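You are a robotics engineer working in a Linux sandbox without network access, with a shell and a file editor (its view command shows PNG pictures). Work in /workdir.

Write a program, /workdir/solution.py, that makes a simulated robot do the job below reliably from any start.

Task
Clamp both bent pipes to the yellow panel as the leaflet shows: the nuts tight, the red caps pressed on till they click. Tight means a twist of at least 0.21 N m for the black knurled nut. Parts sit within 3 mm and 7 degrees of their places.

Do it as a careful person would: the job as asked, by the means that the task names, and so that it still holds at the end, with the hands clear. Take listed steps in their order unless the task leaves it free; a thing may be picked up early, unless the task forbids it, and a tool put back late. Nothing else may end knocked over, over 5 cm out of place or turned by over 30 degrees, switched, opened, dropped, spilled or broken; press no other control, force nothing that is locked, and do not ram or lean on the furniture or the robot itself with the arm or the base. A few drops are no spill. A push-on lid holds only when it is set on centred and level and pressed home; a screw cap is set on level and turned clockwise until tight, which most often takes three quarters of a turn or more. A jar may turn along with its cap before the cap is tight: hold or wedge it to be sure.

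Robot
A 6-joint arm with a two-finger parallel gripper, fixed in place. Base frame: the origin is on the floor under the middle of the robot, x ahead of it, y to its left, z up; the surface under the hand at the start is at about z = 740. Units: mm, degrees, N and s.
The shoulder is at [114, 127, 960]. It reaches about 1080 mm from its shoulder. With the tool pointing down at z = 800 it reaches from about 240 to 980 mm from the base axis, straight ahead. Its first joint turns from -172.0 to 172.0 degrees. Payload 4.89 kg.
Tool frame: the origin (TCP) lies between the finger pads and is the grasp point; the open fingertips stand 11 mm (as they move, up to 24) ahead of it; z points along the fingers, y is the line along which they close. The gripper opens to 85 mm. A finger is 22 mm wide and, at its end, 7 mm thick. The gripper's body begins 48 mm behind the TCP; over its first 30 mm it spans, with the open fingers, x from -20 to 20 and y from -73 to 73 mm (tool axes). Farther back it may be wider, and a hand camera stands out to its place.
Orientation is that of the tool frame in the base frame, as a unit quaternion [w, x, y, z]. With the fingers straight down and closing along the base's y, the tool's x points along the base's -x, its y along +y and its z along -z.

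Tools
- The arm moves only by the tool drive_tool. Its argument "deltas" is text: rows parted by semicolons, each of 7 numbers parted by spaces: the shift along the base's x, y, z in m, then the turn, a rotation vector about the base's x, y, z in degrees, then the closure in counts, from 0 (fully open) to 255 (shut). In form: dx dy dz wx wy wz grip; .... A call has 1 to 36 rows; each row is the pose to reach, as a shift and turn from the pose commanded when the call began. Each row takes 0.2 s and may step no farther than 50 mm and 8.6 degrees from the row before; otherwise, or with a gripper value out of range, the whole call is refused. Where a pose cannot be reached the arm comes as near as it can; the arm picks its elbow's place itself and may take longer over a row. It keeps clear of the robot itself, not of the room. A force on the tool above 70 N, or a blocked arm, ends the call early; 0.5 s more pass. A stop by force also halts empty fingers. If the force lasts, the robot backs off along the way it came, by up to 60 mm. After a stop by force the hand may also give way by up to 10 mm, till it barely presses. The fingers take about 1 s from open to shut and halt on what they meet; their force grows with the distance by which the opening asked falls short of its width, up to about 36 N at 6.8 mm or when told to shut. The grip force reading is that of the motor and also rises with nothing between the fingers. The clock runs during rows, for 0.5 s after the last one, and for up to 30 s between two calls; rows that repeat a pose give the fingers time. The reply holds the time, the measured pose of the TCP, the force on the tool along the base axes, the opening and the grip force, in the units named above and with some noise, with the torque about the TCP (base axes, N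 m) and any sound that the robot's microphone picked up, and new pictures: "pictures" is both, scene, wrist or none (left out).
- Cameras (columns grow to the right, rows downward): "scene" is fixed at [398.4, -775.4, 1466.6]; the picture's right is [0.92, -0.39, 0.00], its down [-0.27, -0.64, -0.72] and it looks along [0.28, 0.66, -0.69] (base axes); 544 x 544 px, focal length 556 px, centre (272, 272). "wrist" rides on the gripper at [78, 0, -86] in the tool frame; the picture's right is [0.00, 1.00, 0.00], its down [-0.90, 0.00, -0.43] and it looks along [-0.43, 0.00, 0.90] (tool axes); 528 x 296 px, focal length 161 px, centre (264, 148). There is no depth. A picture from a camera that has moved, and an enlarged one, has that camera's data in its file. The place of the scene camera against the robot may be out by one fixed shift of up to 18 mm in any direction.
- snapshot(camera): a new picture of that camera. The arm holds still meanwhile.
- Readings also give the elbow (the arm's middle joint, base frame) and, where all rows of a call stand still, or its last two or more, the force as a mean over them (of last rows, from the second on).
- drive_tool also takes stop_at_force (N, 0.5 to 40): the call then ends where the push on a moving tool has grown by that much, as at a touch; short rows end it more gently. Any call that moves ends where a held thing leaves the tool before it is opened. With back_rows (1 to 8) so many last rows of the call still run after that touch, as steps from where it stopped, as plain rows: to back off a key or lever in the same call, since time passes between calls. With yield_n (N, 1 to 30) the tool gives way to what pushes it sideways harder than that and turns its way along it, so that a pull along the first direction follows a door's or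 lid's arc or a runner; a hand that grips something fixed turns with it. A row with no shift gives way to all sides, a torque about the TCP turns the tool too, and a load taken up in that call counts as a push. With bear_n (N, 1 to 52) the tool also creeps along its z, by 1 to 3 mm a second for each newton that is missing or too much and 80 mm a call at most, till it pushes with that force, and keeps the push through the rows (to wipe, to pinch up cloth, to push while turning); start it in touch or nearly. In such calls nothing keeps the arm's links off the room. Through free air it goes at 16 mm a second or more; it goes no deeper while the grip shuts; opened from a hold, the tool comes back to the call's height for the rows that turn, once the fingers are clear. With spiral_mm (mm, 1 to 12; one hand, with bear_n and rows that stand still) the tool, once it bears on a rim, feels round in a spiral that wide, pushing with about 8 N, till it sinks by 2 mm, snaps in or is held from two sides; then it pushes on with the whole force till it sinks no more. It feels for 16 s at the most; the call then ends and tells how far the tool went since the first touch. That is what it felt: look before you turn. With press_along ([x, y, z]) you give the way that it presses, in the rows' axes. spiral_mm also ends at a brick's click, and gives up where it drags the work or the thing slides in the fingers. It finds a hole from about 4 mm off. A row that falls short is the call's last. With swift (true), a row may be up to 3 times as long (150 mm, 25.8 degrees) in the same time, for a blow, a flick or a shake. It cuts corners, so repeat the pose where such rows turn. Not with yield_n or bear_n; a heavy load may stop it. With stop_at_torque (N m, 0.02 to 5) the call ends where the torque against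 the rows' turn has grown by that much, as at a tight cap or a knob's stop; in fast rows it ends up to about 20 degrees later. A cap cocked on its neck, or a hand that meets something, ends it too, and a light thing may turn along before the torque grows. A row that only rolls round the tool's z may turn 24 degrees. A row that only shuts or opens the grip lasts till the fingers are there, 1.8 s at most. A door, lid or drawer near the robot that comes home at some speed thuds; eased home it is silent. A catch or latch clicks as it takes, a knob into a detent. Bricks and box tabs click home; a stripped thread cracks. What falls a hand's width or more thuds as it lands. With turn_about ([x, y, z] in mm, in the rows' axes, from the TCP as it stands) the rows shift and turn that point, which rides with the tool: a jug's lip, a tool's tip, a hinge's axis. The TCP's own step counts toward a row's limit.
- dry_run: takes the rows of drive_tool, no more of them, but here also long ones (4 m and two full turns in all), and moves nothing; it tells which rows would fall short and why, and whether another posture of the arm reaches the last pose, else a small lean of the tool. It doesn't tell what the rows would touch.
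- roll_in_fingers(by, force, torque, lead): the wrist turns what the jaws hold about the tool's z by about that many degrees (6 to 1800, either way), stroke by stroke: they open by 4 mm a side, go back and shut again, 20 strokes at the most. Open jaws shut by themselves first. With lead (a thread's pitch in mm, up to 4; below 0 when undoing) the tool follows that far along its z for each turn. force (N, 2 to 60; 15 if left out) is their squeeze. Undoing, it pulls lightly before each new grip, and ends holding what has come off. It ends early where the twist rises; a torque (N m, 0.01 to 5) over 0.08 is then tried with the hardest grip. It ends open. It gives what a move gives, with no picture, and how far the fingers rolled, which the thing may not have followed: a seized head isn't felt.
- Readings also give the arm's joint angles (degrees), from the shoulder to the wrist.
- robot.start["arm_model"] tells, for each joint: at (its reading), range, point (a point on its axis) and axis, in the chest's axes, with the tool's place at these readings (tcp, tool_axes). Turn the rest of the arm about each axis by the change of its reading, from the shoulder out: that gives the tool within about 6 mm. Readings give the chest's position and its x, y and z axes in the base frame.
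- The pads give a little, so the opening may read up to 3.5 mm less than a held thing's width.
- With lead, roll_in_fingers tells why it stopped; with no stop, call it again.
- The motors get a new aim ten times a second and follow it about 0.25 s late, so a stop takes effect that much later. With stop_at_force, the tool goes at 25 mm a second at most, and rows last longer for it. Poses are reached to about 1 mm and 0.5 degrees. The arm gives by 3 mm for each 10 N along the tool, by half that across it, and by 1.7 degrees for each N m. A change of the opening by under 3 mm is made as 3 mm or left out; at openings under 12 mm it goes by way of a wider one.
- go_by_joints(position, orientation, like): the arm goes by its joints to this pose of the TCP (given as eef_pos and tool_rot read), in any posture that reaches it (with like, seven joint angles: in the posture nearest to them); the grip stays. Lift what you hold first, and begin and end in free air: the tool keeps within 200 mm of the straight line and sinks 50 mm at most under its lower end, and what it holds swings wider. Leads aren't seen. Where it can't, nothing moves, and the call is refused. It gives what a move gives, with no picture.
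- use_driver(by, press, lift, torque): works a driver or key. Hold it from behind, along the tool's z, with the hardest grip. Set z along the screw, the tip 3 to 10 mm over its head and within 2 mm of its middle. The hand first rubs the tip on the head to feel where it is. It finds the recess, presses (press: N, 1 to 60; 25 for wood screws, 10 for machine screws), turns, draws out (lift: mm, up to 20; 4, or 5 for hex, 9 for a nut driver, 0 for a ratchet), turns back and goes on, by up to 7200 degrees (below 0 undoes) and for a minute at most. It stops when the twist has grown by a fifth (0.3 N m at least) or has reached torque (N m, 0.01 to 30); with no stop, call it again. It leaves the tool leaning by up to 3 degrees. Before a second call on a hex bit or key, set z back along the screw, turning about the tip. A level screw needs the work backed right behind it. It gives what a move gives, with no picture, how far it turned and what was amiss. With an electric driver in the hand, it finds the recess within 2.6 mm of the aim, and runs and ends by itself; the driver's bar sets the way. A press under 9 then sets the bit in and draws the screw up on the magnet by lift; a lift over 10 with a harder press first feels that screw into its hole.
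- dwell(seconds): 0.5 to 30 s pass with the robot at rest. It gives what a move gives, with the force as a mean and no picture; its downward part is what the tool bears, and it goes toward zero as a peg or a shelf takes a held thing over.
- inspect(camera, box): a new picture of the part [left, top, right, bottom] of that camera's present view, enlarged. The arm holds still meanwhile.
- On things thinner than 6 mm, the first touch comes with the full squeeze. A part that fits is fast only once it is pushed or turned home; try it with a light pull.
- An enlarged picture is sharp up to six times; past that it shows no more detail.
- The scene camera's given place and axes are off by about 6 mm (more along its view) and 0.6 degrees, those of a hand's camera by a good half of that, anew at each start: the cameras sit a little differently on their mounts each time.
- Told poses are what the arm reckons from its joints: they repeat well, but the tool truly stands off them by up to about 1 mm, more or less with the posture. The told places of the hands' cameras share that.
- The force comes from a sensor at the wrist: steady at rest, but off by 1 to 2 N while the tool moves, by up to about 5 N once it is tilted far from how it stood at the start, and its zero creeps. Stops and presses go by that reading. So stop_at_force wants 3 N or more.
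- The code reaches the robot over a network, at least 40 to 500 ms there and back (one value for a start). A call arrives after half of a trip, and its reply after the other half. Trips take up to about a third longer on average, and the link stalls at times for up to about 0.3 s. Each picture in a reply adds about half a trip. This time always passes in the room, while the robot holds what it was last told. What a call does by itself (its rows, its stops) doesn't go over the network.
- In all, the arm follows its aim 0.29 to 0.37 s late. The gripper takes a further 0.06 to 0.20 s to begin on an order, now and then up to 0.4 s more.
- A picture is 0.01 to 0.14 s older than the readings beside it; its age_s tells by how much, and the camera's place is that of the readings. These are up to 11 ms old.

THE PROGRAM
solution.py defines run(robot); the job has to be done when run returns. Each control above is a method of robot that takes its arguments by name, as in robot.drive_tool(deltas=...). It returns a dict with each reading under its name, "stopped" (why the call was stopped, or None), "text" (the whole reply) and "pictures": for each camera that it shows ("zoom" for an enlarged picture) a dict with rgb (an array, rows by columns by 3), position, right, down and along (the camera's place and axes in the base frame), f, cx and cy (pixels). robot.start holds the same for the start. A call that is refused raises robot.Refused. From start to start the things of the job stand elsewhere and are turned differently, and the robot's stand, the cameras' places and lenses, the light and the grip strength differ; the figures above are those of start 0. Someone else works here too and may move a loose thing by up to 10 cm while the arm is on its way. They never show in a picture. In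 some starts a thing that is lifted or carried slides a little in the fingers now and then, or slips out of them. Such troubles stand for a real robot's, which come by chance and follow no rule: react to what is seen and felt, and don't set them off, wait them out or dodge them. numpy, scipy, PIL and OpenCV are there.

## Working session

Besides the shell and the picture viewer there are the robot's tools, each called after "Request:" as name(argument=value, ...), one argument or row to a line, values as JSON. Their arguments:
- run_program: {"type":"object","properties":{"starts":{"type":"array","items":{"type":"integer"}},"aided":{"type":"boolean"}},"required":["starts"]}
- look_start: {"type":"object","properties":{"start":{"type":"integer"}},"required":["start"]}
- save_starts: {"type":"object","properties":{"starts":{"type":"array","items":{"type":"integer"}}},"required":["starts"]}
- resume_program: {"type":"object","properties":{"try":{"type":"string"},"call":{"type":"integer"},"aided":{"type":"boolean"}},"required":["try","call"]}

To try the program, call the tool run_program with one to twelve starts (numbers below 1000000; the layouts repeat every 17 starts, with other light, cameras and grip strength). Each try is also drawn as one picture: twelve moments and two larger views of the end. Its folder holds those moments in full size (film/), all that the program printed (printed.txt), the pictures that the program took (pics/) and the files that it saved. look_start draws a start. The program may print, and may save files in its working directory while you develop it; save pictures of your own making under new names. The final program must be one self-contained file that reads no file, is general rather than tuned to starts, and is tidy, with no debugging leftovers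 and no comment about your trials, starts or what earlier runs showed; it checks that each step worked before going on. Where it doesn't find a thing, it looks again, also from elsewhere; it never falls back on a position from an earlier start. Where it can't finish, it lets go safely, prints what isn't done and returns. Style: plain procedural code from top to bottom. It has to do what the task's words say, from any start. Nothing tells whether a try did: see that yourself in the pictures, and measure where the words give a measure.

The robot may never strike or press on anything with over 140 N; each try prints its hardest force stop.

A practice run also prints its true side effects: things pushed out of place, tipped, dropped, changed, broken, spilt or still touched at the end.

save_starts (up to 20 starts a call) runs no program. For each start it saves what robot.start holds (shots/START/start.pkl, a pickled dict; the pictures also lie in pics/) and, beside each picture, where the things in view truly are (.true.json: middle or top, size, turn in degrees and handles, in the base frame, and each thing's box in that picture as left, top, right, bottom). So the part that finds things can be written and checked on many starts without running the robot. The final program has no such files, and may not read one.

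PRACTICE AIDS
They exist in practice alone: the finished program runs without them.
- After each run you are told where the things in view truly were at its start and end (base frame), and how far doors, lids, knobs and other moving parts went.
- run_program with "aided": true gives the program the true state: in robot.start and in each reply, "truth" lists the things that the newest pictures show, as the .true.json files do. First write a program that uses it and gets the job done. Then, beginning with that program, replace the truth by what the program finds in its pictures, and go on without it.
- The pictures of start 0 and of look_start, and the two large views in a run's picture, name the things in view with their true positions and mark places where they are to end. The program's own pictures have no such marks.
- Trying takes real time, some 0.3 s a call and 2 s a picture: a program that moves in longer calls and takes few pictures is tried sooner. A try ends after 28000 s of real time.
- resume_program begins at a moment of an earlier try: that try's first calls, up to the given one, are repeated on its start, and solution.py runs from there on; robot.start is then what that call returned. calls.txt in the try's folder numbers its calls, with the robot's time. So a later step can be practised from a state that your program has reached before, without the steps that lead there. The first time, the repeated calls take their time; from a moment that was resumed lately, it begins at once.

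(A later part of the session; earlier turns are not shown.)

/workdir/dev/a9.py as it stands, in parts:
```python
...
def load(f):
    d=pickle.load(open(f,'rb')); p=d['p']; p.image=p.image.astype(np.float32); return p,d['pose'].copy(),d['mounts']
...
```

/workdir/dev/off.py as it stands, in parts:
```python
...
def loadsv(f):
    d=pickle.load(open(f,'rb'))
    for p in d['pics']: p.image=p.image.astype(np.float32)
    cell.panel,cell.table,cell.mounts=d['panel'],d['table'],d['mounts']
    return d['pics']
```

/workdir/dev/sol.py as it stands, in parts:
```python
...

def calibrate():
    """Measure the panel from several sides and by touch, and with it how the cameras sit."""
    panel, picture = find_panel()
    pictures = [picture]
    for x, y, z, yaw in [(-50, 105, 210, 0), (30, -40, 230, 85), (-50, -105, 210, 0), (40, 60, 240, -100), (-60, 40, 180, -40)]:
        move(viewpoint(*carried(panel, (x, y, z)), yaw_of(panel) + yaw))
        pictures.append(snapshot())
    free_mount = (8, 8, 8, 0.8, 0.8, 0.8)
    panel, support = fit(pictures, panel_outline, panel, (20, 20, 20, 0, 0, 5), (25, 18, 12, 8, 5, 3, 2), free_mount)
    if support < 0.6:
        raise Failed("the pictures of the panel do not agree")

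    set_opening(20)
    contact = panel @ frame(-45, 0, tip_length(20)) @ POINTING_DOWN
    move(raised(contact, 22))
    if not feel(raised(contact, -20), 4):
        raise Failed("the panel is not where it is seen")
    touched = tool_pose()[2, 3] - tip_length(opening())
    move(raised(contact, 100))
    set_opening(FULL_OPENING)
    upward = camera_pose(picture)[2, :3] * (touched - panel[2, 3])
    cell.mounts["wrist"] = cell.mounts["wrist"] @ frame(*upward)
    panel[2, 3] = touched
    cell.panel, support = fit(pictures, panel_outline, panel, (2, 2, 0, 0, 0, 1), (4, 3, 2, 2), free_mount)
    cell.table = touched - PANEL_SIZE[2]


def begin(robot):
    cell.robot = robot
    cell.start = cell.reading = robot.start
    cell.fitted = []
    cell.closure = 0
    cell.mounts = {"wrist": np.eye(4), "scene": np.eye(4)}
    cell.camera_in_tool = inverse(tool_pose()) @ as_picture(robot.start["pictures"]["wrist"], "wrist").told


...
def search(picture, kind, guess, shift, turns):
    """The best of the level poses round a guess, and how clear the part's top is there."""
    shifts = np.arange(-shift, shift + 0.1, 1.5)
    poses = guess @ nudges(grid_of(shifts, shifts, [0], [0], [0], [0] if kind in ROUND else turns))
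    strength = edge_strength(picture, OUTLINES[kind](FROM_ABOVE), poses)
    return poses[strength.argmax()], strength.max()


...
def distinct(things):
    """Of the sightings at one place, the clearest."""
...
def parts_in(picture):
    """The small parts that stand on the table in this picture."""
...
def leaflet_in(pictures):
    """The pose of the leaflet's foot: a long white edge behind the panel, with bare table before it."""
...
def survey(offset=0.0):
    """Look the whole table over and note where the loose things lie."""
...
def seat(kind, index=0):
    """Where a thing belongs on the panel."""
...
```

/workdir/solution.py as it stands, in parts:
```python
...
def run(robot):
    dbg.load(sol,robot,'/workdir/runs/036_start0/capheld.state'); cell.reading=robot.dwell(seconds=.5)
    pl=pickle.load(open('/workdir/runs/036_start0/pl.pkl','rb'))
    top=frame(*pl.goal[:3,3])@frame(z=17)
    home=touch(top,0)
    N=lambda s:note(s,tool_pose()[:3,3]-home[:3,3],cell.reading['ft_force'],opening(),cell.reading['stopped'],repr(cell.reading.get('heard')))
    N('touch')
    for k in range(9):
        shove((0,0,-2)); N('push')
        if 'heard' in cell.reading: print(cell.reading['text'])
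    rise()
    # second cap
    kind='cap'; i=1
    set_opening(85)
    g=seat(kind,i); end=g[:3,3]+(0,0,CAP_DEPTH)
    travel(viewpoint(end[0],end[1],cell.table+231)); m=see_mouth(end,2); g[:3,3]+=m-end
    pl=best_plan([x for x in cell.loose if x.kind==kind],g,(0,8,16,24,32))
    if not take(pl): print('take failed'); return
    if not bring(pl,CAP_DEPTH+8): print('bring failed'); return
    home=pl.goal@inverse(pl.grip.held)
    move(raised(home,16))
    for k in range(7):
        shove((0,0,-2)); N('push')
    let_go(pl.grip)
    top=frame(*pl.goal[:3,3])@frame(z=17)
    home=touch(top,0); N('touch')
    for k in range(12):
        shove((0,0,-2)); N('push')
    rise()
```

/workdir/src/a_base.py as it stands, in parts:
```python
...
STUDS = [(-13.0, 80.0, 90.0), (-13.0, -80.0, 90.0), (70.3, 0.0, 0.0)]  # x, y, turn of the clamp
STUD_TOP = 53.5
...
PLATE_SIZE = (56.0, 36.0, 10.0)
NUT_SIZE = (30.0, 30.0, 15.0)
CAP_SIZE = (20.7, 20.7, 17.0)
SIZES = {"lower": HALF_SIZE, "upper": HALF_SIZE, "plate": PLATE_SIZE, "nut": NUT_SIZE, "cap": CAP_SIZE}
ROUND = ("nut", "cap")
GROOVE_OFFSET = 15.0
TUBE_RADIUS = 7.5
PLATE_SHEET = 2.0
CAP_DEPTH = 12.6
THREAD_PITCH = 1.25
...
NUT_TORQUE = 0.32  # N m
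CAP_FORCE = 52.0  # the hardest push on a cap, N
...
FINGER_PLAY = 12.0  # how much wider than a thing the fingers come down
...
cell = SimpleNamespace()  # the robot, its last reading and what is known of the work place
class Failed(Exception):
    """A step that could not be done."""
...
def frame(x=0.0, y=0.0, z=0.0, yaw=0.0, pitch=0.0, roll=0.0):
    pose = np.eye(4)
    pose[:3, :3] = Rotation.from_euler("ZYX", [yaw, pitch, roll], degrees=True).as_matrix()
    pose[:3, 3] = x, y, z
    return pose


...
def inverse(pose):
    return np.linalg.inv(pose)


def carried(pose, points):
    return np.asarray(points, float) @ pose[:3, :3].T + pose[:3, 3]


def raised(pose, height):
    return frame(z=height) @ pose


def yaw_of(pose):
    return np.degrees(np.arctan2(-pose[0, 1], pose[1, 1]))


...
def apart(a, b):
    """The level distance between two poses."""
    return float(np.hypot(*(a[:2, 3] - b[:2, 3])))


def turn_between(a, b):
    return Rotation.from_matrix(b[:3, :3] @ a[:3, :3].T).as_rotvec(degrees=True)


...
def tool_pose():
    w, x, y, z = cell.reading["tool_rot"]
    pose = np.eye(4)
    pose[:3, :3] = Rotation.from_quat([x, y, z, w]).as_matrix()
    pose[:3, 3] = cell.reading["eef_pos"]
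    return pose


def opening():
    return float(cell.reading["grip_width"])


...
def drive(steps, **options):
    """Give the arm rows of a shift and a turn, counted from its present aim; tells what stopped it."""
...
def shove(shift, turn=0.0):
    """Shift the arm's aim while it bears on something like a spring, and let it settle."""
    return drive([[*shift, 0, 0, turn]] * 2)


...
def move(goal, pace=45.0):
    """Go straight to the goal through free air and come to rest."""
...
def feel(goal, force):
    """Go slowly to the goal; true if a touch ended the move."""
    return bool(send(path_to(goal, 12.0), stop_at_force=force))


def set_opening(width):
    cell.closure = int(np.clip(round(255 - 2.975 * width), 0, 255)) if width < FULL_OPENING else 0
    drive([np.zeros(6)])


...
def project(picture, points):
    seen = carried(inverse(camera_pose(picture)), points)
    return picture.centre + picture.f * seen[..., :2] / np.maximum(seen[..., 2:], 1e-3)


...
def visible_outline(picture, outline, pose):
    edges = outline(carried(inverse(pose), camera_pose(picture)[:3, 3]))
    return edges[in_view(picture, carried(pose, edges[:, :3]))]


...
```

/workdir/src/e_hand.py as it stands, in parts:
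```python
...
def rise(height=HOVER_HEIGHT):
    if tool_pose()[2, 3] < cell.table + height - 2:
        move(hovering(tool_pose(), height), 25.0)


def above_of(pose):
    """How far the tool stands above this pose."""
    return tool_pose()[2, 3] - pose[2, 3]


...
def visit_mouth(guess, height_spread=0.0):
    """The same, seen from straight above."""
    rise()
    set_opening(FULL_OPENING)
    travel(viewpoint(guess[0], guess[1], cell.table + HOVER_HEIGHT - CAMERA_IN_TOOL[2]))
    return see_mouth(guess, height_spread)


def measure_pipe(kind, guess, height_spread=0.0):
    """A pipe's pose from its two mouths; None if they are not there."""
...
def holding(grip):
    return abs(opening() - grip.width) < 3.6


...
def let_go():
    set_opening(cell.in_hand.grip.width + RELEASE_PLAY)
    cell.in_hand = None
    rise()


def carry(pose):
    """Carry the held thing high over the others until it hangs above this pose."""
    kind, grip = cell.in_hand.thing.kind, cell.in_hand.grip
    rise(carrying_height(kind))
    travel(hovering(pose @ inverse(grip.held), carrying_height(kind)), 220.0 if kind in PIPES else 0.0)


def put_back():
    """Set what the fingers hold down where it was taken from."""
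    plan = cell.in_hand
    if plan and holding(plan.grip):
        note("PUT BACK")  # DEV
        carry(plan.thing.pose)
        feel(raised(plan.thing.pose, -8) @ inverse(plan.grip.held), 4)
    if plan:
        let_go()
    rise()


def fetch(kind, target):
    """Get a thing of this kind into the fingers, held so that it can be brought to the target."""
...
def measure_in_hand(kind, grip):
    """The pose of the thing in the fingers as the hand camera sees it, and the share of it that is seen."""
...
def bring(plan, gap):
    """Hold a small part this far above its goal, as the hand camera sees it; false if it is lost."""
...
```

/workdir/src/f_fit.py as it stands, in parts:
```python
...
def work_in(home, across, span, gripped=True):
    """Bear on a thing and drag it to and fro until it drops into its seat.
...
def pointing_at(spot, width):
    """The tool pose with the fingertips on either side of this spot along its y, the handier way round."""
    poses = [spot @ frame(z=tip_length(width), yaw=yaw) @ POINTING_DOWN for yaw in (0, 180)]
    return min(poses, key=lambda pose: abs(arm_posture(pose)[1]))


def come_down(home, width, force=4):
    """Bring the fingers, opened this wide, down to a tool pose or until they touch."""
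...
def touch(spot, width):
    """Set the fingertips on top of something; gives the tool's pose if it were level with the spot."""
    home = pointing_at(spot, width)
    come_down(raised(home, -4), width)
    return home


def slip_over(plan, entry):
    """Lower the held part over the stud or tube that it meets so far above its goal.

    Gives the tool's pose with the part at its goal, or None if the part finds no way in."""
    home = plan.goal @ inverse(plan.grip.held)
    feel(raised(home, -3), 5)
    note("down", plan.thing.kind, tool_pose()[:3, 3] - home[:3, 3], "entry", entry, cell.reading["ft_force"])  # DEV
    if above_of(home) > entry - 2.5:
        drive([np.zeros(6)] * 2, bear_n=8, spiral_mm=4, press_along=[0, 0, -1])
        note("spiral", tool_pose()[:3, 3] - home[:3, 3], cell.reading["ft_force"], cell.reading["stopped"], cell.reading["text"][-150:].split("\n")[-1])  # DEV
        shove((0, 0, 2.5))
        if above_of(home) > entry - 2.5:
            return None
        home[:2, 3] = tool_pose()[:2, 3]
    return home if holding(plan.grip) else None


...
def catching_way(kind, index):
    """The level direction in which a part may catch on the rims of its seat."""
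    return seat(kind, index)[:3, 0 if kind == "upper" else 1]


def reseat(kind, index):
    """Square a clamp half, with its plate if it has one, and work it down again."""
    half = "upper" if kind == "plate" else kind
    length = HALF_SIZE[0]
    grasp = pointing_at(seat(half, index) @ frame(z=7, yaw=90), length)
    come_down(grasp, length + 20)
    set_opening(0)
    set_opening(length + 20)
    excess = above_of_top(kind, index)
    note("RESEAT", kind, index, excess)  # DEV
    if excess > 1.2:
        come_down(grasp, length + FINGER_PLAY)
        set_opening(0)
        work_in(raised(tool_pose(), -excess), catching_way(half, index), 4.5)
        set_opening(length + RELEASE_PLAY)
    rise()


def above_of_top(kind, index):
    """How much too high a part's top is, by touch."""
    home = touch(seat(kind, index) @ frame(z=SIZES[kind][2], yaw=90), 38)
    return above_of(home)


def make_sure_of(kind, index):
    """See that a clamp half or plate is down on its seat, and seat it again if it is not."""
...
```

```bash
cd /workdir && python3 - <<'EOF'
def sub(f,a,b,n=1):
    s=open(f).read(); assert a in s,(f,a); open(f,'w').write(s.replace(a,b) if n==0 else s.replace(a,b,n))
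sub('src/e_hand.py','''    """Set what the fingers hold down where it was taken from."""
    plan = cell.in_hand
    if plan and holding(plan.grip):
        note("PUT BACK")  # DEV
        carry(plan.thing.pose)
        feel(raised(plan.thing.pose, -8) @ inverse(plan.grip.held), 4)
    if plan:
        let_go()
    rise()
''','''    """Set what the fingers hold down where it was taken from; false if they hold nothing."""
    plan = cell.in_hand
    held = plan is not None and holding(plan.grip)
    note("PUT BACK", held)  # DEV
    if held:
        carry(plan.thing.pose)
        feel(raised(plan.thing.pose, -8) @ inverse(plan.grip.held), 4)
        cell.loose.append(plan.thing)
    if plan:
        let_go()
    rise()
    return held
''')
sub('src/f_fit.py','''def above_of_top(kind, index):
    """How much too high a part's top is, by touch."""
    home = touch(seat(kind, index) @ frame(z=SIZES[kind][2], yaw=90), 38)
    return above_of(home)


''','')
sub('src/f_fit.py','''def slip_over(''','''def excess_height(kind, index):
    """How much too high a part on a stud stands, by touch."""
    home = touch(seat(kind, index) @ frame(z=SIZES[kind][2], yaw=90), 16 if kind == "nut" else 38)
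    return above_of(home)


def slip_over(''')
sub('src/f_fit.py','above_of_top(kind, index)','excess_height(kind, index)')
sub('src/a_base.py','ROUND = ("nut", "cap")\n','''ROUND = ("nut", "cap")
NAMES = {"lower": "lower clamp half", "outer": "large pipe", "inner": "small pipe", "upper": "upper clamp half",
         "plate": "cover plate", "nut": "nut", "cap": "cap"}
''')
EOF
cat > src/g_job.py <<'EOF'


# ---------------------------------------------------------------- the steps of the leaflet

def set_on(kind, goal, tip):
    """Fetch a part and lower it over the stud or tube whose tip is at this height; it is still held then."""
    gap = tip - goal[2, 3]
    entry = gap - (PLATE_SIZE[2] - PLATE_SHEET if kind == "plate" else 0)
    for _ in range(4):
        plan = fetch(kind, goal)
        home = slip_over(plan, entry) if bring(plan, gap + 6) else None
        if home is not None:
            cell.fitted.append(SimpleNamespace(kind=kind, pose=goal))
            return home
        if not put_back():
            survey()
    raise Failed(f"a {NAMES[kind]} does not go on")


def fit_clamp_part(kind, index):
    if kind == "plate":
        make_sure_of("upper", index)
    home = set_on(kind, seat(kind, index), cell.panel[2, 3] + STUD_TOP)
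    fingertips_in_the_way = kind == "plate" and cell.in_hand.grip.width > PLATE_SIZE[1]
    if not fingertips_in_the_way:
        work_in(home, catching_way(kind, index), 4.5)
    let_go()
    make_sure_of(kind, index)


def lay_pipe(plan):
    """Lay the held pipe onto the lower halves; false if it does not get there."""
    home = plan.goal @ inverse(plan.grip.held)
    carry(plan.goal)
    move(raised(home, 50), 20.0)
    measure_in_hand(plan.thing.kind, plan.grip)  # DEV
    feel(raised(home, -4), 4)
    note("pipe down", tool_pose()[:3, 3] - home[:3, 3], cell.reading["ft_force"], opening())  # DEV
    if not holding(plan.grip) or above_of(home) > 10:
        return False
    let_go()
    return True


def bed_pipe(kind):
    """Work the pipe into its three grooves with the fingertips, until it lies deep in all of them."""
    deep = 0
    for index in (2, 0, 1) * 3:
        outward = GROOVE_OFFSET * (1 if kind == "outer" else -1) * (-1 if STUDS[index][1] < 0 else 1)
        crown = seat("upper", index) @ frame(outward, 0, TUBE_RADIUS)
        drags = work_in(touch(crown, 20), crown[:3, 0], 10, gripped=False)
        deep = 0 if drags is None else 1 if drags else deep + 1
        if deep == 3:
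            break
    rise()
    return deep > 0


def fit_pipe(kind, _):
    goal = seat(kind)
    for _ in range(5):
        plan = fetch(kind, goal)
        lying = measure_pipe(kind, goal, 4.0) if lay_pipe(plan) else None
        if lying is None:
            if not put_back():
                survey()
            continue
        error = inverse(goal) @ lying
        note("pipe lies", kind, error[:3, 3], turn_between(np.eye(4), error))  # DEV
        if apart(lying, goal) < 4 and abs(yaw_of(error)) < 1.5 and bed_pipe(kind):
            cell.fitted.append(SimpleNamespace(kind=kind, pose=goal))
            return
        cell.loose.append(SimpleNamespace(kind=kind, pose=lying))
    raise Failed(f"the {NAMES[kind]} does not go into its grooves")


def stands_twist():
    """Grip the nut hard and turn it on slowly; true if the twist rises as at a tight nut."""
    set_opening(0)
    slack = cell.reading["ft_torque"][2]
    before = tool_pose()  # DEV
    drive([[0, 0, 0, 0, 0, -0.3 * row] for row in range(1, 31)], stop_at_torque=NUT_TORQUE)
    twist = cell.reading["ft_torque"][2] - slack
    note("twist", twist, slack, turn_between(before, tool_pose()), cell.reading["stopped"], cell.reading["grasp_force"], cell.reading["ft_force"])  # DEV
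    set_opening(NUT_SIZE[0] + FINGER_PLAY)
    return twist > 0.85 * NUT_TORQUE


def roll(degrees):
    """Screw the nut between the fingers on or off; true if it came to a stop."""
    cell.reading = cell.robot.roll_in_fingers(by=degrees, force=20, torque=NUT_TORQUE * (1 if degrees > 0 else 3),
                                              lead=np.sign(degrees) * THREAD_PITCH)
    stopped = cell.reading["stopped"]
    note("rolled", cell.reading.get("fingers rolled"), stopped, cell.reading.get("heard"), tool_pose()[:3, 3] - cell.panel[:3, 3])  # DEV
    set_opening(NUT_SIZE[0] + FINGER_PLAY)
    return bool(stopped)


def tighten(index):
    """Screw the nut down until it is both tight and low on its plate."""
    grasp = pointing_at(seat("nut", index) @ frame(z=6), NUT_SIZE[0])
    for _ in range(6):
        height = excess_height("nut", index)
        note("nut height", index, height)  # DEV
        come_down(raised(grasp, height), NUT_SIZE[0] + FINGER_PLAY)
        if not stands_twist():
            while above_of(grasp) > -2.5 and not roll(1080):
                pass
        elif height > 1.5:
            roll(-540)
            reseat("plate", index)
        else:
            return rise()
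    raise Failed("a nut does not come tight")


def fit_nut(kind, index):
    make_sure_of("plate", index)
    set_on(kind, seat(kind, index), cell.panel[2, 3] + STUD_TOP)
    let_go()
    tighten(index)


def check_nut(_, index):
    tighten(index)


def fit_cap(kind, index):
    goal = seat(kind, index)
    mouth = visit_mouth(goal[:3, 3] + (0, 0, CAP_DEPTH), 2.0)
    if mouth is None:
        raise Failed("a pipe's end is not where it belongs")
    goal[:2, 3] = mouth[:2]
    cell.snaps = 0
    set_on(kind, goal, goal[2, 3] + CAP_DEPTH)
    let_go()
    home = touch(goal @ frame(z=CAP_SIZE[2]), 0)
    note("cap touched", above_of(home), cell.snaps)  # DEV
    while not cell.snaps and cell.reading["ft_force"][2] < CAP_FORCE and above_of(home) > -3:
        shove((0, 0, -1.5))
    note("cap pressed", above_of(home), cell.snaps, cell.reading["ft_force"])  # DEV
    shove((0, 0, -1.5))
    rise()
    if not cell.snaps:
        raise Failed("a cap does not click")


def run(robot):
    begin(robot)
    studs = (2, 0, 1)
    steps = ([(fit_clamp_part, "lower", index) for index in studs]
             + [(fit_pipe, kind, 0) for kind in ("outer", "inner")]
             + [(fit_clamp_part, kind, index) for kind in ("upper", "plate") for index in studs]
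             + [(fit_nut, "nut", index) for index in studs]
             + [(check_nut, "nut", index) for index in studs[:2]]
             + [(fit_cap, "cap", index) for index in range(4)])
    try:
        calibrate()
        survey()
        note("found", sorted(thing.kind for thing in cell.loose), cell.panel[:3, 3], yaw_of(cell.panel))  # DEV
        while steps:
            step, kind, index = steps[0]
            checkpoint(len(steps), kind, index)  # DEV
            step(kind, index)
            steps.pop(0)
        print("Both pipes are clamped, the nuts are tight and the caps have clicked.")
    except (Failed, robot.Refused) as trouble:
        print(f"Stopped: {trouble}.")
        print("Not done: " + ", ".join(NAMES[kind] for _, kind, _ in steps) + ".")
        put_back()
EOF
cat > dev/notes.py <<'EOF'


import pickle
np.set_printoptions(precision=2,suppress=True,linewidth=200)
_count=[0]
def note(*a,picture=None):
    tag=''
    if picture is not None:
        p,outline,pose=picture; _count[0]+=1; tag='[n%03d]'%_count[0]
        raw=np.clip(p.image+.5,0,255).astype(np.uint8); im=raw.copy()
        if outline is not None:
            E=visible_outline(p,outline,pose)
            for u,v in project(p,carried(pose,E[:,:3])): cv2.circle(im,(int((u-.5)*16),int((v-.5)*16)),13,(255,0,255),-1,cv2.LINE_AA,4)
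        cv2.imwrite('n%03d_%s.jpg'%(_count[0],'_'.join(str(x) for x in a[:2] if isinstance(x,str)).replace(' ','')),im[...,::-1])
        q=SimpleNamespace(**vars(p)); q.image=raw
        pickle.dump(dict(p=q,pose=pose,mounts=cell.mounts,args=a),open('n%03d.pkl'%_count[0],'wb'))
    print('%6.1f'%cell.reading['t'],*['%.2f'%x if isinstance(x,(float,np.floating)) else str(x) for x in a],tag,flush=True)
def checkpoint(left,kind,index):
    d={k:v for k,v in vars(cell).items() if k not in('robot',)}
    pickle.dump(d,open('s%02d.state'%left,'wb')); print('== STEP',left,kind,index,'t=%.1f'%cell.reading['t'],flush=True)
def restore(robot,path):
    vars(cell).update(pickle.load(open(path,'rb'))); cell.robot=robot; cell.reading=robot.dwell(seconds=.5)
EOF
cat > dev/build.py <<'EOF'
# build.py            -> dev/sol.py only
# build.py dev        -> solution.py with notes
# build.py final      -> solution.py without
# build.py RUN LEFT   -> solution.py that resumes RUN at the step with LEFT steps left
import glob,sys,re
s=''.join(open(f).read() for f in sorted(glob.glob('/workdir/src/[a-z]_*.py')))
dev=s+open('/workdir/dev/notes.py').read()
open('/workdir/dev/sol.py','w').write(dev)
a=sys.argv[1:]
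if a==['dev']: open('/workdir/solution.py','w').write(dev)
elif a==['final']: open('/workdir/solution.py','w').write(''.join(l for l in s.splitlines(True) if not l.rstrip().endswith('# DEV')))
elif a:
    d=glob.glob('/workdir/runs/'+a[0]+'*')[0]; left=int(a[1]); stop=int(a[2]) if len(a)>2 else 0
    dev=dev.replace('    begin(robot)\n    studs','    restore(robot,"%s/s%02d.state")\n    studs'%(d,left)).replace('        calibrate()\n        survey()\n','        steps=steps[-%d:len(steps)-%d]\n'%(left,stop)).replace('checkpoint(len(steps),','checkpoint(len(steps)+%d,'%stop)
    open('/workdir/solution.py','w').write(dev)
    t=re.search(r'== STEP %d .* t=([\d.]+)'%left,open(d+'/printed.txt').read()).group(1)
    print(d.split('/')[-1],[l for l in open(d+'/calls.txt') if ' %s s'%t in l])
EOF
python3 dev/build.py dev && python3 -c "import solution" && cd dev && cat > t10.py <<'EOF'
from off import *
import collections
for s in map(int,sys.argv[1:]):
    P=loadsv(f'sv/{s}.pkl')[:6]; cell.leaflet=leaflet_in(P)
    F=distinct([f for p in P for f in parts_in(p)])
    print(s,dict(sorted(collections.Counter(f.kind for f in F).items())),{k:round(float(min(f.clarity for f in F if f.kind==k)),2) for k in SIZES})
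EOF
ls sv; python3 t10.py $(seq 17 33)
```

```text
0.found
0.pkl
1.found
1.pkl
10.found
10.pkl
11.found
11.pkl
12.found
12.pkl
13.found
13.pkl
14.found
14.pkl
15.found
15.pkl
16.found
16.pkl
17.found
17.pkl
18.found
18.pkl
19.found
19.pkl
2.found
2.pkl
20.found
20.pkl
21.found
21.pkl
22.found
22.pkl
23.found
23.pkl
24.found
24.pkl
25.found
25.pkl
26.found
26.pkl
27.found
27.pkl
28.found
28.pkl
29.found
29.pkl
3.found
3.pkl
30.found
30.pkl
31.found
31.pkl
32.found
32.pkl
33.found
33.pkl
4.found
4.pkl
5.found
5.pkl
6.found
6.pkl
7.found
7.pkl
8.found
8.pkl
9.found
9.pkl
17 {'cap': 4, 'lower': 3, 'nut': 3, 'plate': 3, 'upper': 3} {'lower': 0.8, 'upper': 0.83, 'plate': 0.88, 'nut': 0.65, 'cap': 0.73}
18 {'cap': 4, 'lower': 3, 'nut': 3, 'plate': 3, 'upper': 3} {'lower': 0.78, 'upper': 0.82, 'plate': 0.85, 'nut': 0.69, 'cap': 0.73}
19 {'cap': 4, 'lower': 3, 'nut': 3, 'plate': 3, 'upper': 3} {'lower': 0.72, 'upper': 0.79, 'plate': 0.82, 'nut': 0.6, 'cap': 0.65}
20 {'cap': 4, 'lower': 3, 'nut': 3, 'plate': 3, 'upper': 3} {'lower': 0.76, 'upper': 0.76, 'plate': 0.82, 'nut': 0.61, 'cap': 0.64}
21 {'cap': 4, 'lower': 3, 'nut': 3, 'plate': 3, 'upper': 3} {'lower': 0.81, 'upper': 0.81, 'plate': 0.87, 'nut': 0.7, 'cap': 0.67}
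22 {'cap': 4, 'lower': 3, 'nut': 3, 'plate': 3, 'upper': 3} {'lower': 0.78, 'upper': 0.78, 'plate': 0.84, 'nut': 0.61, 'cap': 0.67}
23 {'cap': 4, 'lower': 3, 'nut': 3, 'plate': 3, 'upper': 3} {'lower': 0.75, 'upper': 0.81, 'plate': 0.86, 'nut': 0.61, 'cap': 0.74}
24 {'cap': 4, 'lower': 3, 'nut': 3, 'plate': 3, 'upper': 3} {'lower': 0.79, 'upper': 0.81, 'plate': 0.86, 'nut': 0.65, 'cap': 0.67}
25 {'cap': 4, 'lower': 3, 'nut': 3, 'plate': 3, 'upper': 3} {'lower': 0.77, 'upper': 0.81, 'plate': 0.87, 'nut': 0.63, 'cap': 0.74}
26 {'cap': 4, 'lower': 3, 'nut': 3, 'plate': 3, 'upper': 3} {'lower': 0.79, 'upper': 0.82, 'plate': 0.88, 'nut': 0.65, 'cap': 0.69}
27 {'cap': 4, 'lower': 3, 'nut': 3, 'plate': 3, 'upper': 3} {'lower': 0.7, 'upper': 0.75, 'plate': 0.73, 'nut': 0.68, 'cap': 0.64}
28 {'cap': 4, 'lower': 3, 'nut': 3, 'plate': 3, 'upper': 3} {'lower': 0.79, 'upper': 0.84, 'plate': 0.85, 'nut': 0.66, 'cap': 0.67}
29 {'cap': 4, 'lower': 3, 'nut': 3, 'plate': 3, 'upper': 3} {'lower': 0.78, 'upper': 0.82, 'plate': 0.88, 'nut': 0.64, 'cap': 0.68}
30 {'cap': 4, 'lower': 3, 'nut': 3, 'plate': 3, 'upper': 3} {'lower': 0.81, 'upper': 0.83, 'plate': 0.86, 'nut': 0.72, 'cap': 0.75}
31 {'cap': 4, 'lower': 3, 'nut': 3, 'plate': 3, 'upper': 3} {'lower': 0.78, 'upper': 0.82, 'plate': 0.87, 'nut': 0.71, 'cap': 0.74}
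32 {'cap': 4, 'lower': 3, 'nut': 3, 'plate': 3, 'upper': 3} {'lower': 0.73, 'upper': 0.79, 'plate': 0.82, 'nut': 0.56, 'cap': 0.65}
33 {'cap': 4, 'lower': 3, 'nut': 3, 'plate': 3, 'upper': 3} {'lower': 0.82, 'upper': 0.79, 'plate': 0.84, 'nut': 0.65, 'cap': 0.71}
```

Request:
run_program(
  starts=[35,36,37,38],
)

```text
start 35: the program ran to its end; ended at 1662 s after 625 calls; force stops 0; side effects: none; picture: runs/039_start35/film.png
truly, at the start (base frame, mm): 
truly, at the end (base frame, mm): green clamp shell middle [655.0, -97.0, 763.0], turned 89.0 degrees; green clamp shell middle [738.0, -177.0, 781.0], turned -1.0 degrees; steel cover plate middle [738.0, -177.0, 786.0], turned 180.0 degrees; green clamp shell middle [655.0, -257.0, 763.0], turned -91.0 degrees; green clamp shell middle [655.0, -97.0, 781.0], turned 89.0 degrees; steel cover plate middle [655.0, -97.0, 787.0], turned -90.0 degrees; green clamp shell middle [738.0, -178.0, 763.0], turned 179.0 degrees; green clamp shell middle [655.0, -257.0, 782.0], turned -92.0 degrees; steel cover plate middle [656.0, -257.0, 788.0], turned -92.0 degrees; large bent pipe middle [662.0, -177.0, 797.0], turned -91.0 degrees; small bent pipe middle [661.0, -177.0, 797.0], turned -91.0 degrees; black knurled nut middle [534.0, -485.0, 748.0], turned -62.0 degrees; black knurled nut middle [738.0, -178.0, 799.0], turned -65.0 degrees; black knurled nut middle [742.0, -562.0, 748.0], turned -72.0 degrees; red pipe cap middle [541.0, -384.0, 749.0], turned -177.0 degrees; red pipe cap middle [538.0, -437.0, 749.0], turned -177.0 degrees
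n045]
== STEP 10 plate 1 t=813.0
 816.6 sits upper 1 0.92 [-0.04 -0.33  0.59] -0.85 [n046]
 820.5 look plate 0.92 1.00 [ 0.15 -0.12] [n047]
 829.1 gripped plate 56.00 lean 0.00 56.00 26.60 [-0.5, 0.6, 0.4] [ 478.28 -344.74  761.33] 
 835.8 in hand plate 0.87 [-0.95  0.33 -0.44] [-0.08 -0.06  0.07] 56.00 [n048]
 839.6 down plate [0.81 0.23 4.64] entry 15.90 [0.4, 0.7, 0.0] 
 844.5 sits plate 1 0.61 [ 0.52 -0.4   1.03] -1.77 [n049]
== STEP 9 nut 2 t=844.5
 847.9 sits plate 2 0.85 [ 0.27  0.06 -0.14] 0.12 [n050]
 853.6 look nut 0.75 0.86 [ 0.26 -0.19] [n051]
 861.6 gripped nut 30.00 lean 0.00 29.70 26.60 [0.4, 0.7, 0.6] [ 510.43 -569.51  767.6 ] 
 869.7 in hand nut 0.78 [-0.23  1.17 -0.09] [ 0.03  0.77 -0.  ] 29.70 [n052]
 873.1 down nut [ 0.01 -0.05  7.39] entry 13.90 [-0.1, -0.1, 0.6] 
 884.1 nut height 2 7.59 
 903.8 twist 0.06 -0.04 [ 0.01  0.36 -8.83] None 26.60 [-1.7, -2.8, 0.5] 
 972.5 rolled 1070.00 None None [70.15 -0.38 74.34] 
1038.6 rolled 900.00 None None [70.55 -0.08 73.04] 
1078.9 rolled 251.00 the twist at the wrist rose to the torque asked for None [70.35 -0.28 72.94] 
1090.4 nut height 2 -0.01 
1111.5 twist 0.08 0.01 [-0.13 -0.09 -8.72] None 26.60 [-1.0, 1.1, 0.7] 
1179.8 rolled 464.00 None None [70.35 -0.68 67.84] 
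1222.6 rolled 298.00 the twist at the wrist rose to the torque asked for None [70.25 -0.48 67.34] 
1234.6 nut height 2 -0.31 
1257.2 twist 0.12 0.02 [-0.12 -0.11 -8.49] None 26.50 [-1.7, -2.6, 1.5] 
1300.3 rolled 241.00 the twist at the wrist rose to the torque asked for None [70.55 -0.78 68.44] 
1311.0 nut height 2 -0.01 
1328.6 twist 0.07 -0.07 [-0.23  0.11 -2.86] stopped in row 12: the torque grew by the amount asked; the commanded pose is now the measured one 27.10 [-0.3, 1.0, 0.7] 
1399.9 rolled 550.00 the twist at the wrist rose to the torque asked for None [70.75 -0.58 67.74] 
1411.7 nut height 2 -0.21 
1433.5 twist -0.06 0.00 [ 0.01 -0.   -7.45] stopped in row 28: the torque grew by the amount asked; the commanded pose is now the measured one 26.90 [-0.4, 1.3, 1.0] 
1498.5 rolled 711.00 None None [69.75 -0.48 68.54] 
1585.3 rolled 583.00 the twist at the wrist rose to the torque asked for None [70.15 -0.38 67.84] 
1597.4 nut height 2 -0.01 
1618.3 twist 0.18 0.01 [-0.22 -0.12 -8.26] None 26.70 [-1.8, -3.1, 0.3] 
1658.6 rolled 221.00 the twist at the wrist rose to the torque asked for None [70.15 -0.18 68.94] 
Stopped: a nut does not come tight.
Not done: nut, nut, nut, nut, nut, cap, cap, cap, cap.
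1660.4 PUT BACK False

start 36: the program ran to its end; ended at 284 s after 147 calls; force stops 0; side effects: none; picture: runs/039_start36/film.png
truly, at the start (base frame, mm): 
truly, at the end (base frame, mm): 
  52.5 found ['cap', 'cap', 'cap', 'cap', 'inner', 'lower', 'lower', 'lower', 'nut', 'nut', 'nut', 'outer', 'plate', 'plate', 'plate', 'upper', 'upper', 'upper'] [ 818.14 -127.43  752.05] 0.02 
== STEP 20 lower 2 t=52.5
  67.0 look lower 0.83 0.99 [-0.26  0.06] [n001]
  76.0 gripped lower 56.00 lean 0.00 56.00 24.40 [0.1, 0.0, 0.9] [644.82 340.99 764.62] 
  85.0 in hand lower 0.85 [-0.04  0.45 -0.24] [-0.04 -0.03  0.05] 56.00 [n002]
  90.6 down lower [-0.13 -0.17  0.03] entry 50.50 [-0.1, 0.0, 0.9] 
  92.0 work in True 0.00 -0.1 end -0.1 
 101.0 sits lower 2 0.88 [ 0.23 -0.15 -0.25] -0.33 [n003]
== STEP 19 lower 0 t=101.0
 109.6 look lower 0.84 1.00 [-0.08  0.5 ] [n004]
 118.8 gripped lower 56.00 lean 0.00 56.00 24.00 [-0.5, 0.8, 3.6] [747.52 128.56 764.62] 
 126.4 in hand lower 0.88 [-0.15 -0.12 -0.4 ] [0.04 0.28 0.01] 56.00 [n005]
 132.0 down lower [-0.11 -0.2   0.1 ] entry 50.50 [0.0, 0.2, 0.5] 
 133.3 work in True 0.00 0.1 end 0.1 
 142.2 sits lower 0 0.81 [-0.12 -0.19 -0.07] 0.29 [n006]
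== STEP 18 lower 1 t=142.2
 147.8 look lower 0.83 0.97 [-0.16  0.07] [n007]
 156.7 gripped lower 30.00 lean 8.00 0.00 19.50 [0.5, 0.4, 0.5] [966.93  38.04 771.69] 
 158.5 FETCH FAILED lower 1 True 
 158.5 PUT BACK False 
 181.5 FETCH FAILED lower 1 False 
 181.5 PUT BACK False 
 207.3 FETCH FAILED lower 1 False 
 207.3 PUT BACK False 
 232.6 FETCH FAILED lower 1 False 
 232.6 PUT BACK False 
 258.5 FETCH FAILED lower 1 False 
 258.5 PUT BACK False 
Stopped: no lower clamp half can be picked up.
Not done: lower clamp half, large pipe, small pipe, upper clamp half, upper clamp half, upper clamp half, cover plate, cover plate, cover plate, nut, nut, nut, nut, nut, cap, cap, cap, cap.
 283.8 PUT BACK False

start 37: the program ran to its end; ended at 928 s after 560 calls; force stops 0; side effects: none; picture: runs/039_start37/film.png
truly, at the start (base frame, mm): 
truly, at the end (base frame, mm): 
 6.1 6.2 5.6 5.1 5.1 4.8 3.3 3.2 3.2 4.2 R 4.1 3.8 3.7 3.5 1.9 1.5 1.2 end 1.2 
 533.0 work in True 1.20 3.0 3.0 3.0 3.3 4.5 R 4.5 4.4 4.4 4.4 4.3 4.1 3.3 3.2 2.1 1.6 1.1 3.8 R 3.6 3.7 3.6 3.3 3.0 2.0 1.4 1.3 0.5 end 0.5 
 547.2 work in True 1.20 0.6 0.5 end 0.5 
 599.0 work in False -9.60 4.3 4.7 5.1 R 5.2 5.2 5.2 5.1 5.4 4.6 4.1 4.1 3.3 3.2 1.8 R 1.5 1.4 2.3 R 2.9 R 3.1 3.8 R 3.9 3.9 3.9 2.6 R 2.6 2.7 3.9 R 4.4 4.3 4.3 R 4.2 end 4.2 
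 613.5 work in True 0.00 0.0 end 0.0 
 626.4 work in True 0.00 0.1 end 0.1 
 657.3 work in True -10.80 4.1 4.5 5.1 R 5.1 5.1 5.1 5.1 4.8 3.9 3.2 3.1 2.0 1.1 -0.1 end -0.1 
 671.9 work in True 0.00 -0.1 end -0.1 
 685.0 work in True 0.00 -0.2 end -0.2 
== STEP 15 upper 2 t=689.7
 698.7 look upper 0.85 1.00 [0.4 0.1] [n030]
 707.2 gripped upper 56.00 lean 0.00 56.10 26.40 [1.0, 0.4, 2.1] [594.05 131.38 763.9 ] 
 718.2 in hand upper 0.90 [ 0.1  -0.3   0.68] [ 0.05 -0.09 -0.07] 56.10 [n031]
 722.6 down upper [0.37 0.48 0.92] entry 33.20 [0.6, 0.3, 2.6] 
 735.1 work in True -0.00 0.6 0.8 0.8 0.8 1.1 R 1.1 1.1 1.1 0.7 end 0.7 
 743.0 sits upper 2 0.88 [ 1.57 -0.4   2.13] 0.13 [n032]
 762.9 RESEAT upper 2 1.54 
 778.7 work in True 2.40 1.0 1.0 -1.9 end -1.8 
 787.2 sits upper 2 0.85 [1.56 0.03 0.08] 0.02 [n033]
== STEP 14 upper 0 t=787.2
 791.6 look upper 0.78 0.97 [0.52 0.3 ] [n034]
 800.2 gripped upper 56.00 lean 0.00 56.10 26.80 [0.2, 0.7, 4.3] [571.89  71.42 763.9 ] 
 807.5 in hand upper 0.94 [-0.48 -0.06  0.83] [-0.03  0.2   0.05] 56.10 [n035]
 810.6 down upper [-0.5  -0.13 32.27] entry 33.20 [0.7, 0.9, 2.1] 
 818.2 spiral [ 2.2  -0.73  2.37] [1.0, 0.5, 1.9] stopped in row 2: it sank and bears again, or is held from two sides; the commanded pose is now the measured one stopped in row 2: it sank and bears again, or is held from two sides; the commanded pose is now the measured one 
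 825.7 work in True 3.60 2.4 2.4 2.4 -0.7 end -0.7 
 834.2 sits upper 0 0.45 [0.41 0.77 0.71] -0.06 [n036]
 853.7 RESEAT upper 0 0.14 
 857.4 sits upper 0 0.45 [0.48 0.94 0.58] -0.01 [n037]
 877.1 RESEAT upper 0 -0.06 
 880.8 sits upper 0 0.36 [ 0.02 -0.66  0.75] -0.15 [n038]
 900.5 RESEAT upper 0 -0.06 
 904.2 sits upper 0 0.43 [-0.01  0.58  0.74] -0.16 [n039]
 924.0 RESEAT upper 0 -0.06 
 927.7 sits upper 0 0.42 [0.07 0.86 0.76] 0.07 [n040]
Stopped: a upper clamp half does not go down on its seat.
Not done: upper clamp half, upper clamp half, cover plate, cover plate, cover plate, nut, nut, nut, nut, nut, cap, cap, cap, cap.
 927.7 PUT BACK False

start 38: the program ran to its end; ended at 998 s after 476 calls; force stops 0; side effects: none; picture: runs/039_start38/film.png
truly, at the start (base frame, mm): 
truly, at the end (base frame, mm): green clamp shell middle [789.0, -78.0, 763.0], turned 0.0 degrees; green clamp shell middle [789.0, -78.0, 781.0], turned 0.0 degrees; steel cover plate middle [705.0, -157.0, 787.0], turned 90.0 degrees; green clamp shell middle [705.0, -157.0, 763.0], turned -90.0 degrees; green clamp shell middle [705.0, 3.0, 781.0], turned 90.0 degrees; steel cover plate middle [788.0, -77.0, 786.0], turned 0.0 degrees; green clamp shell middle [705.0, 3.0, 763.0], turned -90.0 degrees; green clamp shell middle [705.0, -157.0, 781.0], turned -90.0 degrees; steel cover plate middle [705.0, 3.0, 787.0], turned -90.0 degrees; large bent pipe middle [712.0, -77.0, 797.0], turned -90.0 degrees; small bent pipe middle [711.0, -77.0, 797.0], turned -90.0 degrees; black knurled nut middle [622.0, -551.0, 748.0], turned 142.0 degrees; black knurled nut middle [611.0, -265.0, 748.0], turned -174.0 degrees; black knurled nut middle [788.0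, -78.0, 799.0], turned 127.0 degrees; red pipe cap middle [633.0, -487.0, 749.0], turned -138.0 degrees; red pipe cap middle [557.0, -337.0, 749.0], turned 98.0 degrees
gripped plate 56.00 lean 0.00 56.10 35.40 [0.6, 0.0, 0.6] [532.15 -87.08 761.6 ] 
 566.6 in hand plate 0.69 [ 0.64 -0.3   0.1 ] [-0.07  1.17  0.09] 56.10 [n042]
 570.1 down plate [0.22 0.79 4.29] entry 15.90 [0.5, -0.3, 0.3] 
 574.5 sits plate 1 0.83 [0.43 0.25 0.4 ] 0.01 [n043]
== STEP 9 nut 2 t=574.5
 577.4 sits plate 2 0.83 [-0.6   0.01  0.4 ] -0.55 [n044]
 582.8 look nut 0.71 0.90 [-0.28 -0.45] [n045]
 590.2 gripped nut 30.00 lean 0.00 30.00 35.90 [0.6, 0.2, 0.2] [ 500.2  -402.45  767.87] 
 597.7 in hand nut 0.77 [ 0.47 -0.04 -0.23] [-0.01 -0.87  0.  ] 30.00 [n046]
 600.6 down nut [-0.08  0.04  7.54] entry 13.90 [1.6, -0.1, 1.0] 
 611.6 nut height 2 7.92 
 629.6 twist 0.02 0.03 [ 0.02 -0.01 -8.72] None 36.20 [0.4, -0.1, 0.0] 
 697.2 rolled 1060.00 None None [70.46 -0.15 74.57] 
 763.1 rolled 900.00 None None [70.96  0.05 71.67] 
 801.8 rolled 241.00 the twist at the wrist rose to the torque asked for None [71.16 -0.05 71.37] 
 813.3 nut height 2 0.12 
 827.3 twist -0.04 0.15 [-0.   -0.46 -0.69] stopped in row 6: the torque grew by the amount asked; the commanded pose is now the measured one 35.90 [1.8, 0.3, 1.0] 
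 841.7 rolled 0.00 the twist at the wrist rose to the torque asked for None [70.26  0.05 68.67] 
 853.4 nut height 2 0.02 
 866.1 twist -0.12 0.09 [ 0.   -0.11 -0.11] stopped in row 4: the torque grew by the amount asked; the commanded pose is now the measured one 35.50 [1.1, -0.1, 0.8] 
 879.9 rolled 0.00 the twist at the wrist rose to the torque asked for None [70.66  0.15 68.47] 
 891.4 nut height 2 0.02 
 903.9 twist -0.13 0.10 [-0.12 -0.   -0.23] stopped in row 3: the torque grew by the amount asked; the commanded pose is now the measured one 35.70 [1.1, -0.8, 0.6] 
 919.2 rolled 20.00 the twist at the wrist rose to the torque asked for None [69.86  0.45 68.77] 
 930.1 nut height 2 0.12 
 943.0 twist 0.08 0.04 [ 0.23 -0.   -0.23] stopped in row 5: the torque grew by the amount asked; the commanded pose is now the measured one 35.70 [1.6, 0.5, 0.7] 
 956.8 rolled 0.00 the twist at the wrist rose to the torque asked for None [69.66  0.25 69.77] 
 968.3 nut height 2 0.02 
 981.3 twist -0.02 0.11 [ 0.    0.   -0.11] stopped in row 4: the torque grew by the amount asked; the commanded pose is now the measured one 35.80 [1.5, 0.5, 0.4] 
 995.0 rolled 0.00 the twist at the wrist rose to the torque asked for None [70.56 -0.05 68.77] 
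Stopped: a nut does not come tight.
Not done: nut, nut, nut, nut, nut, cap, cap, cap, cap.
 996.5 PUT BACK False
```

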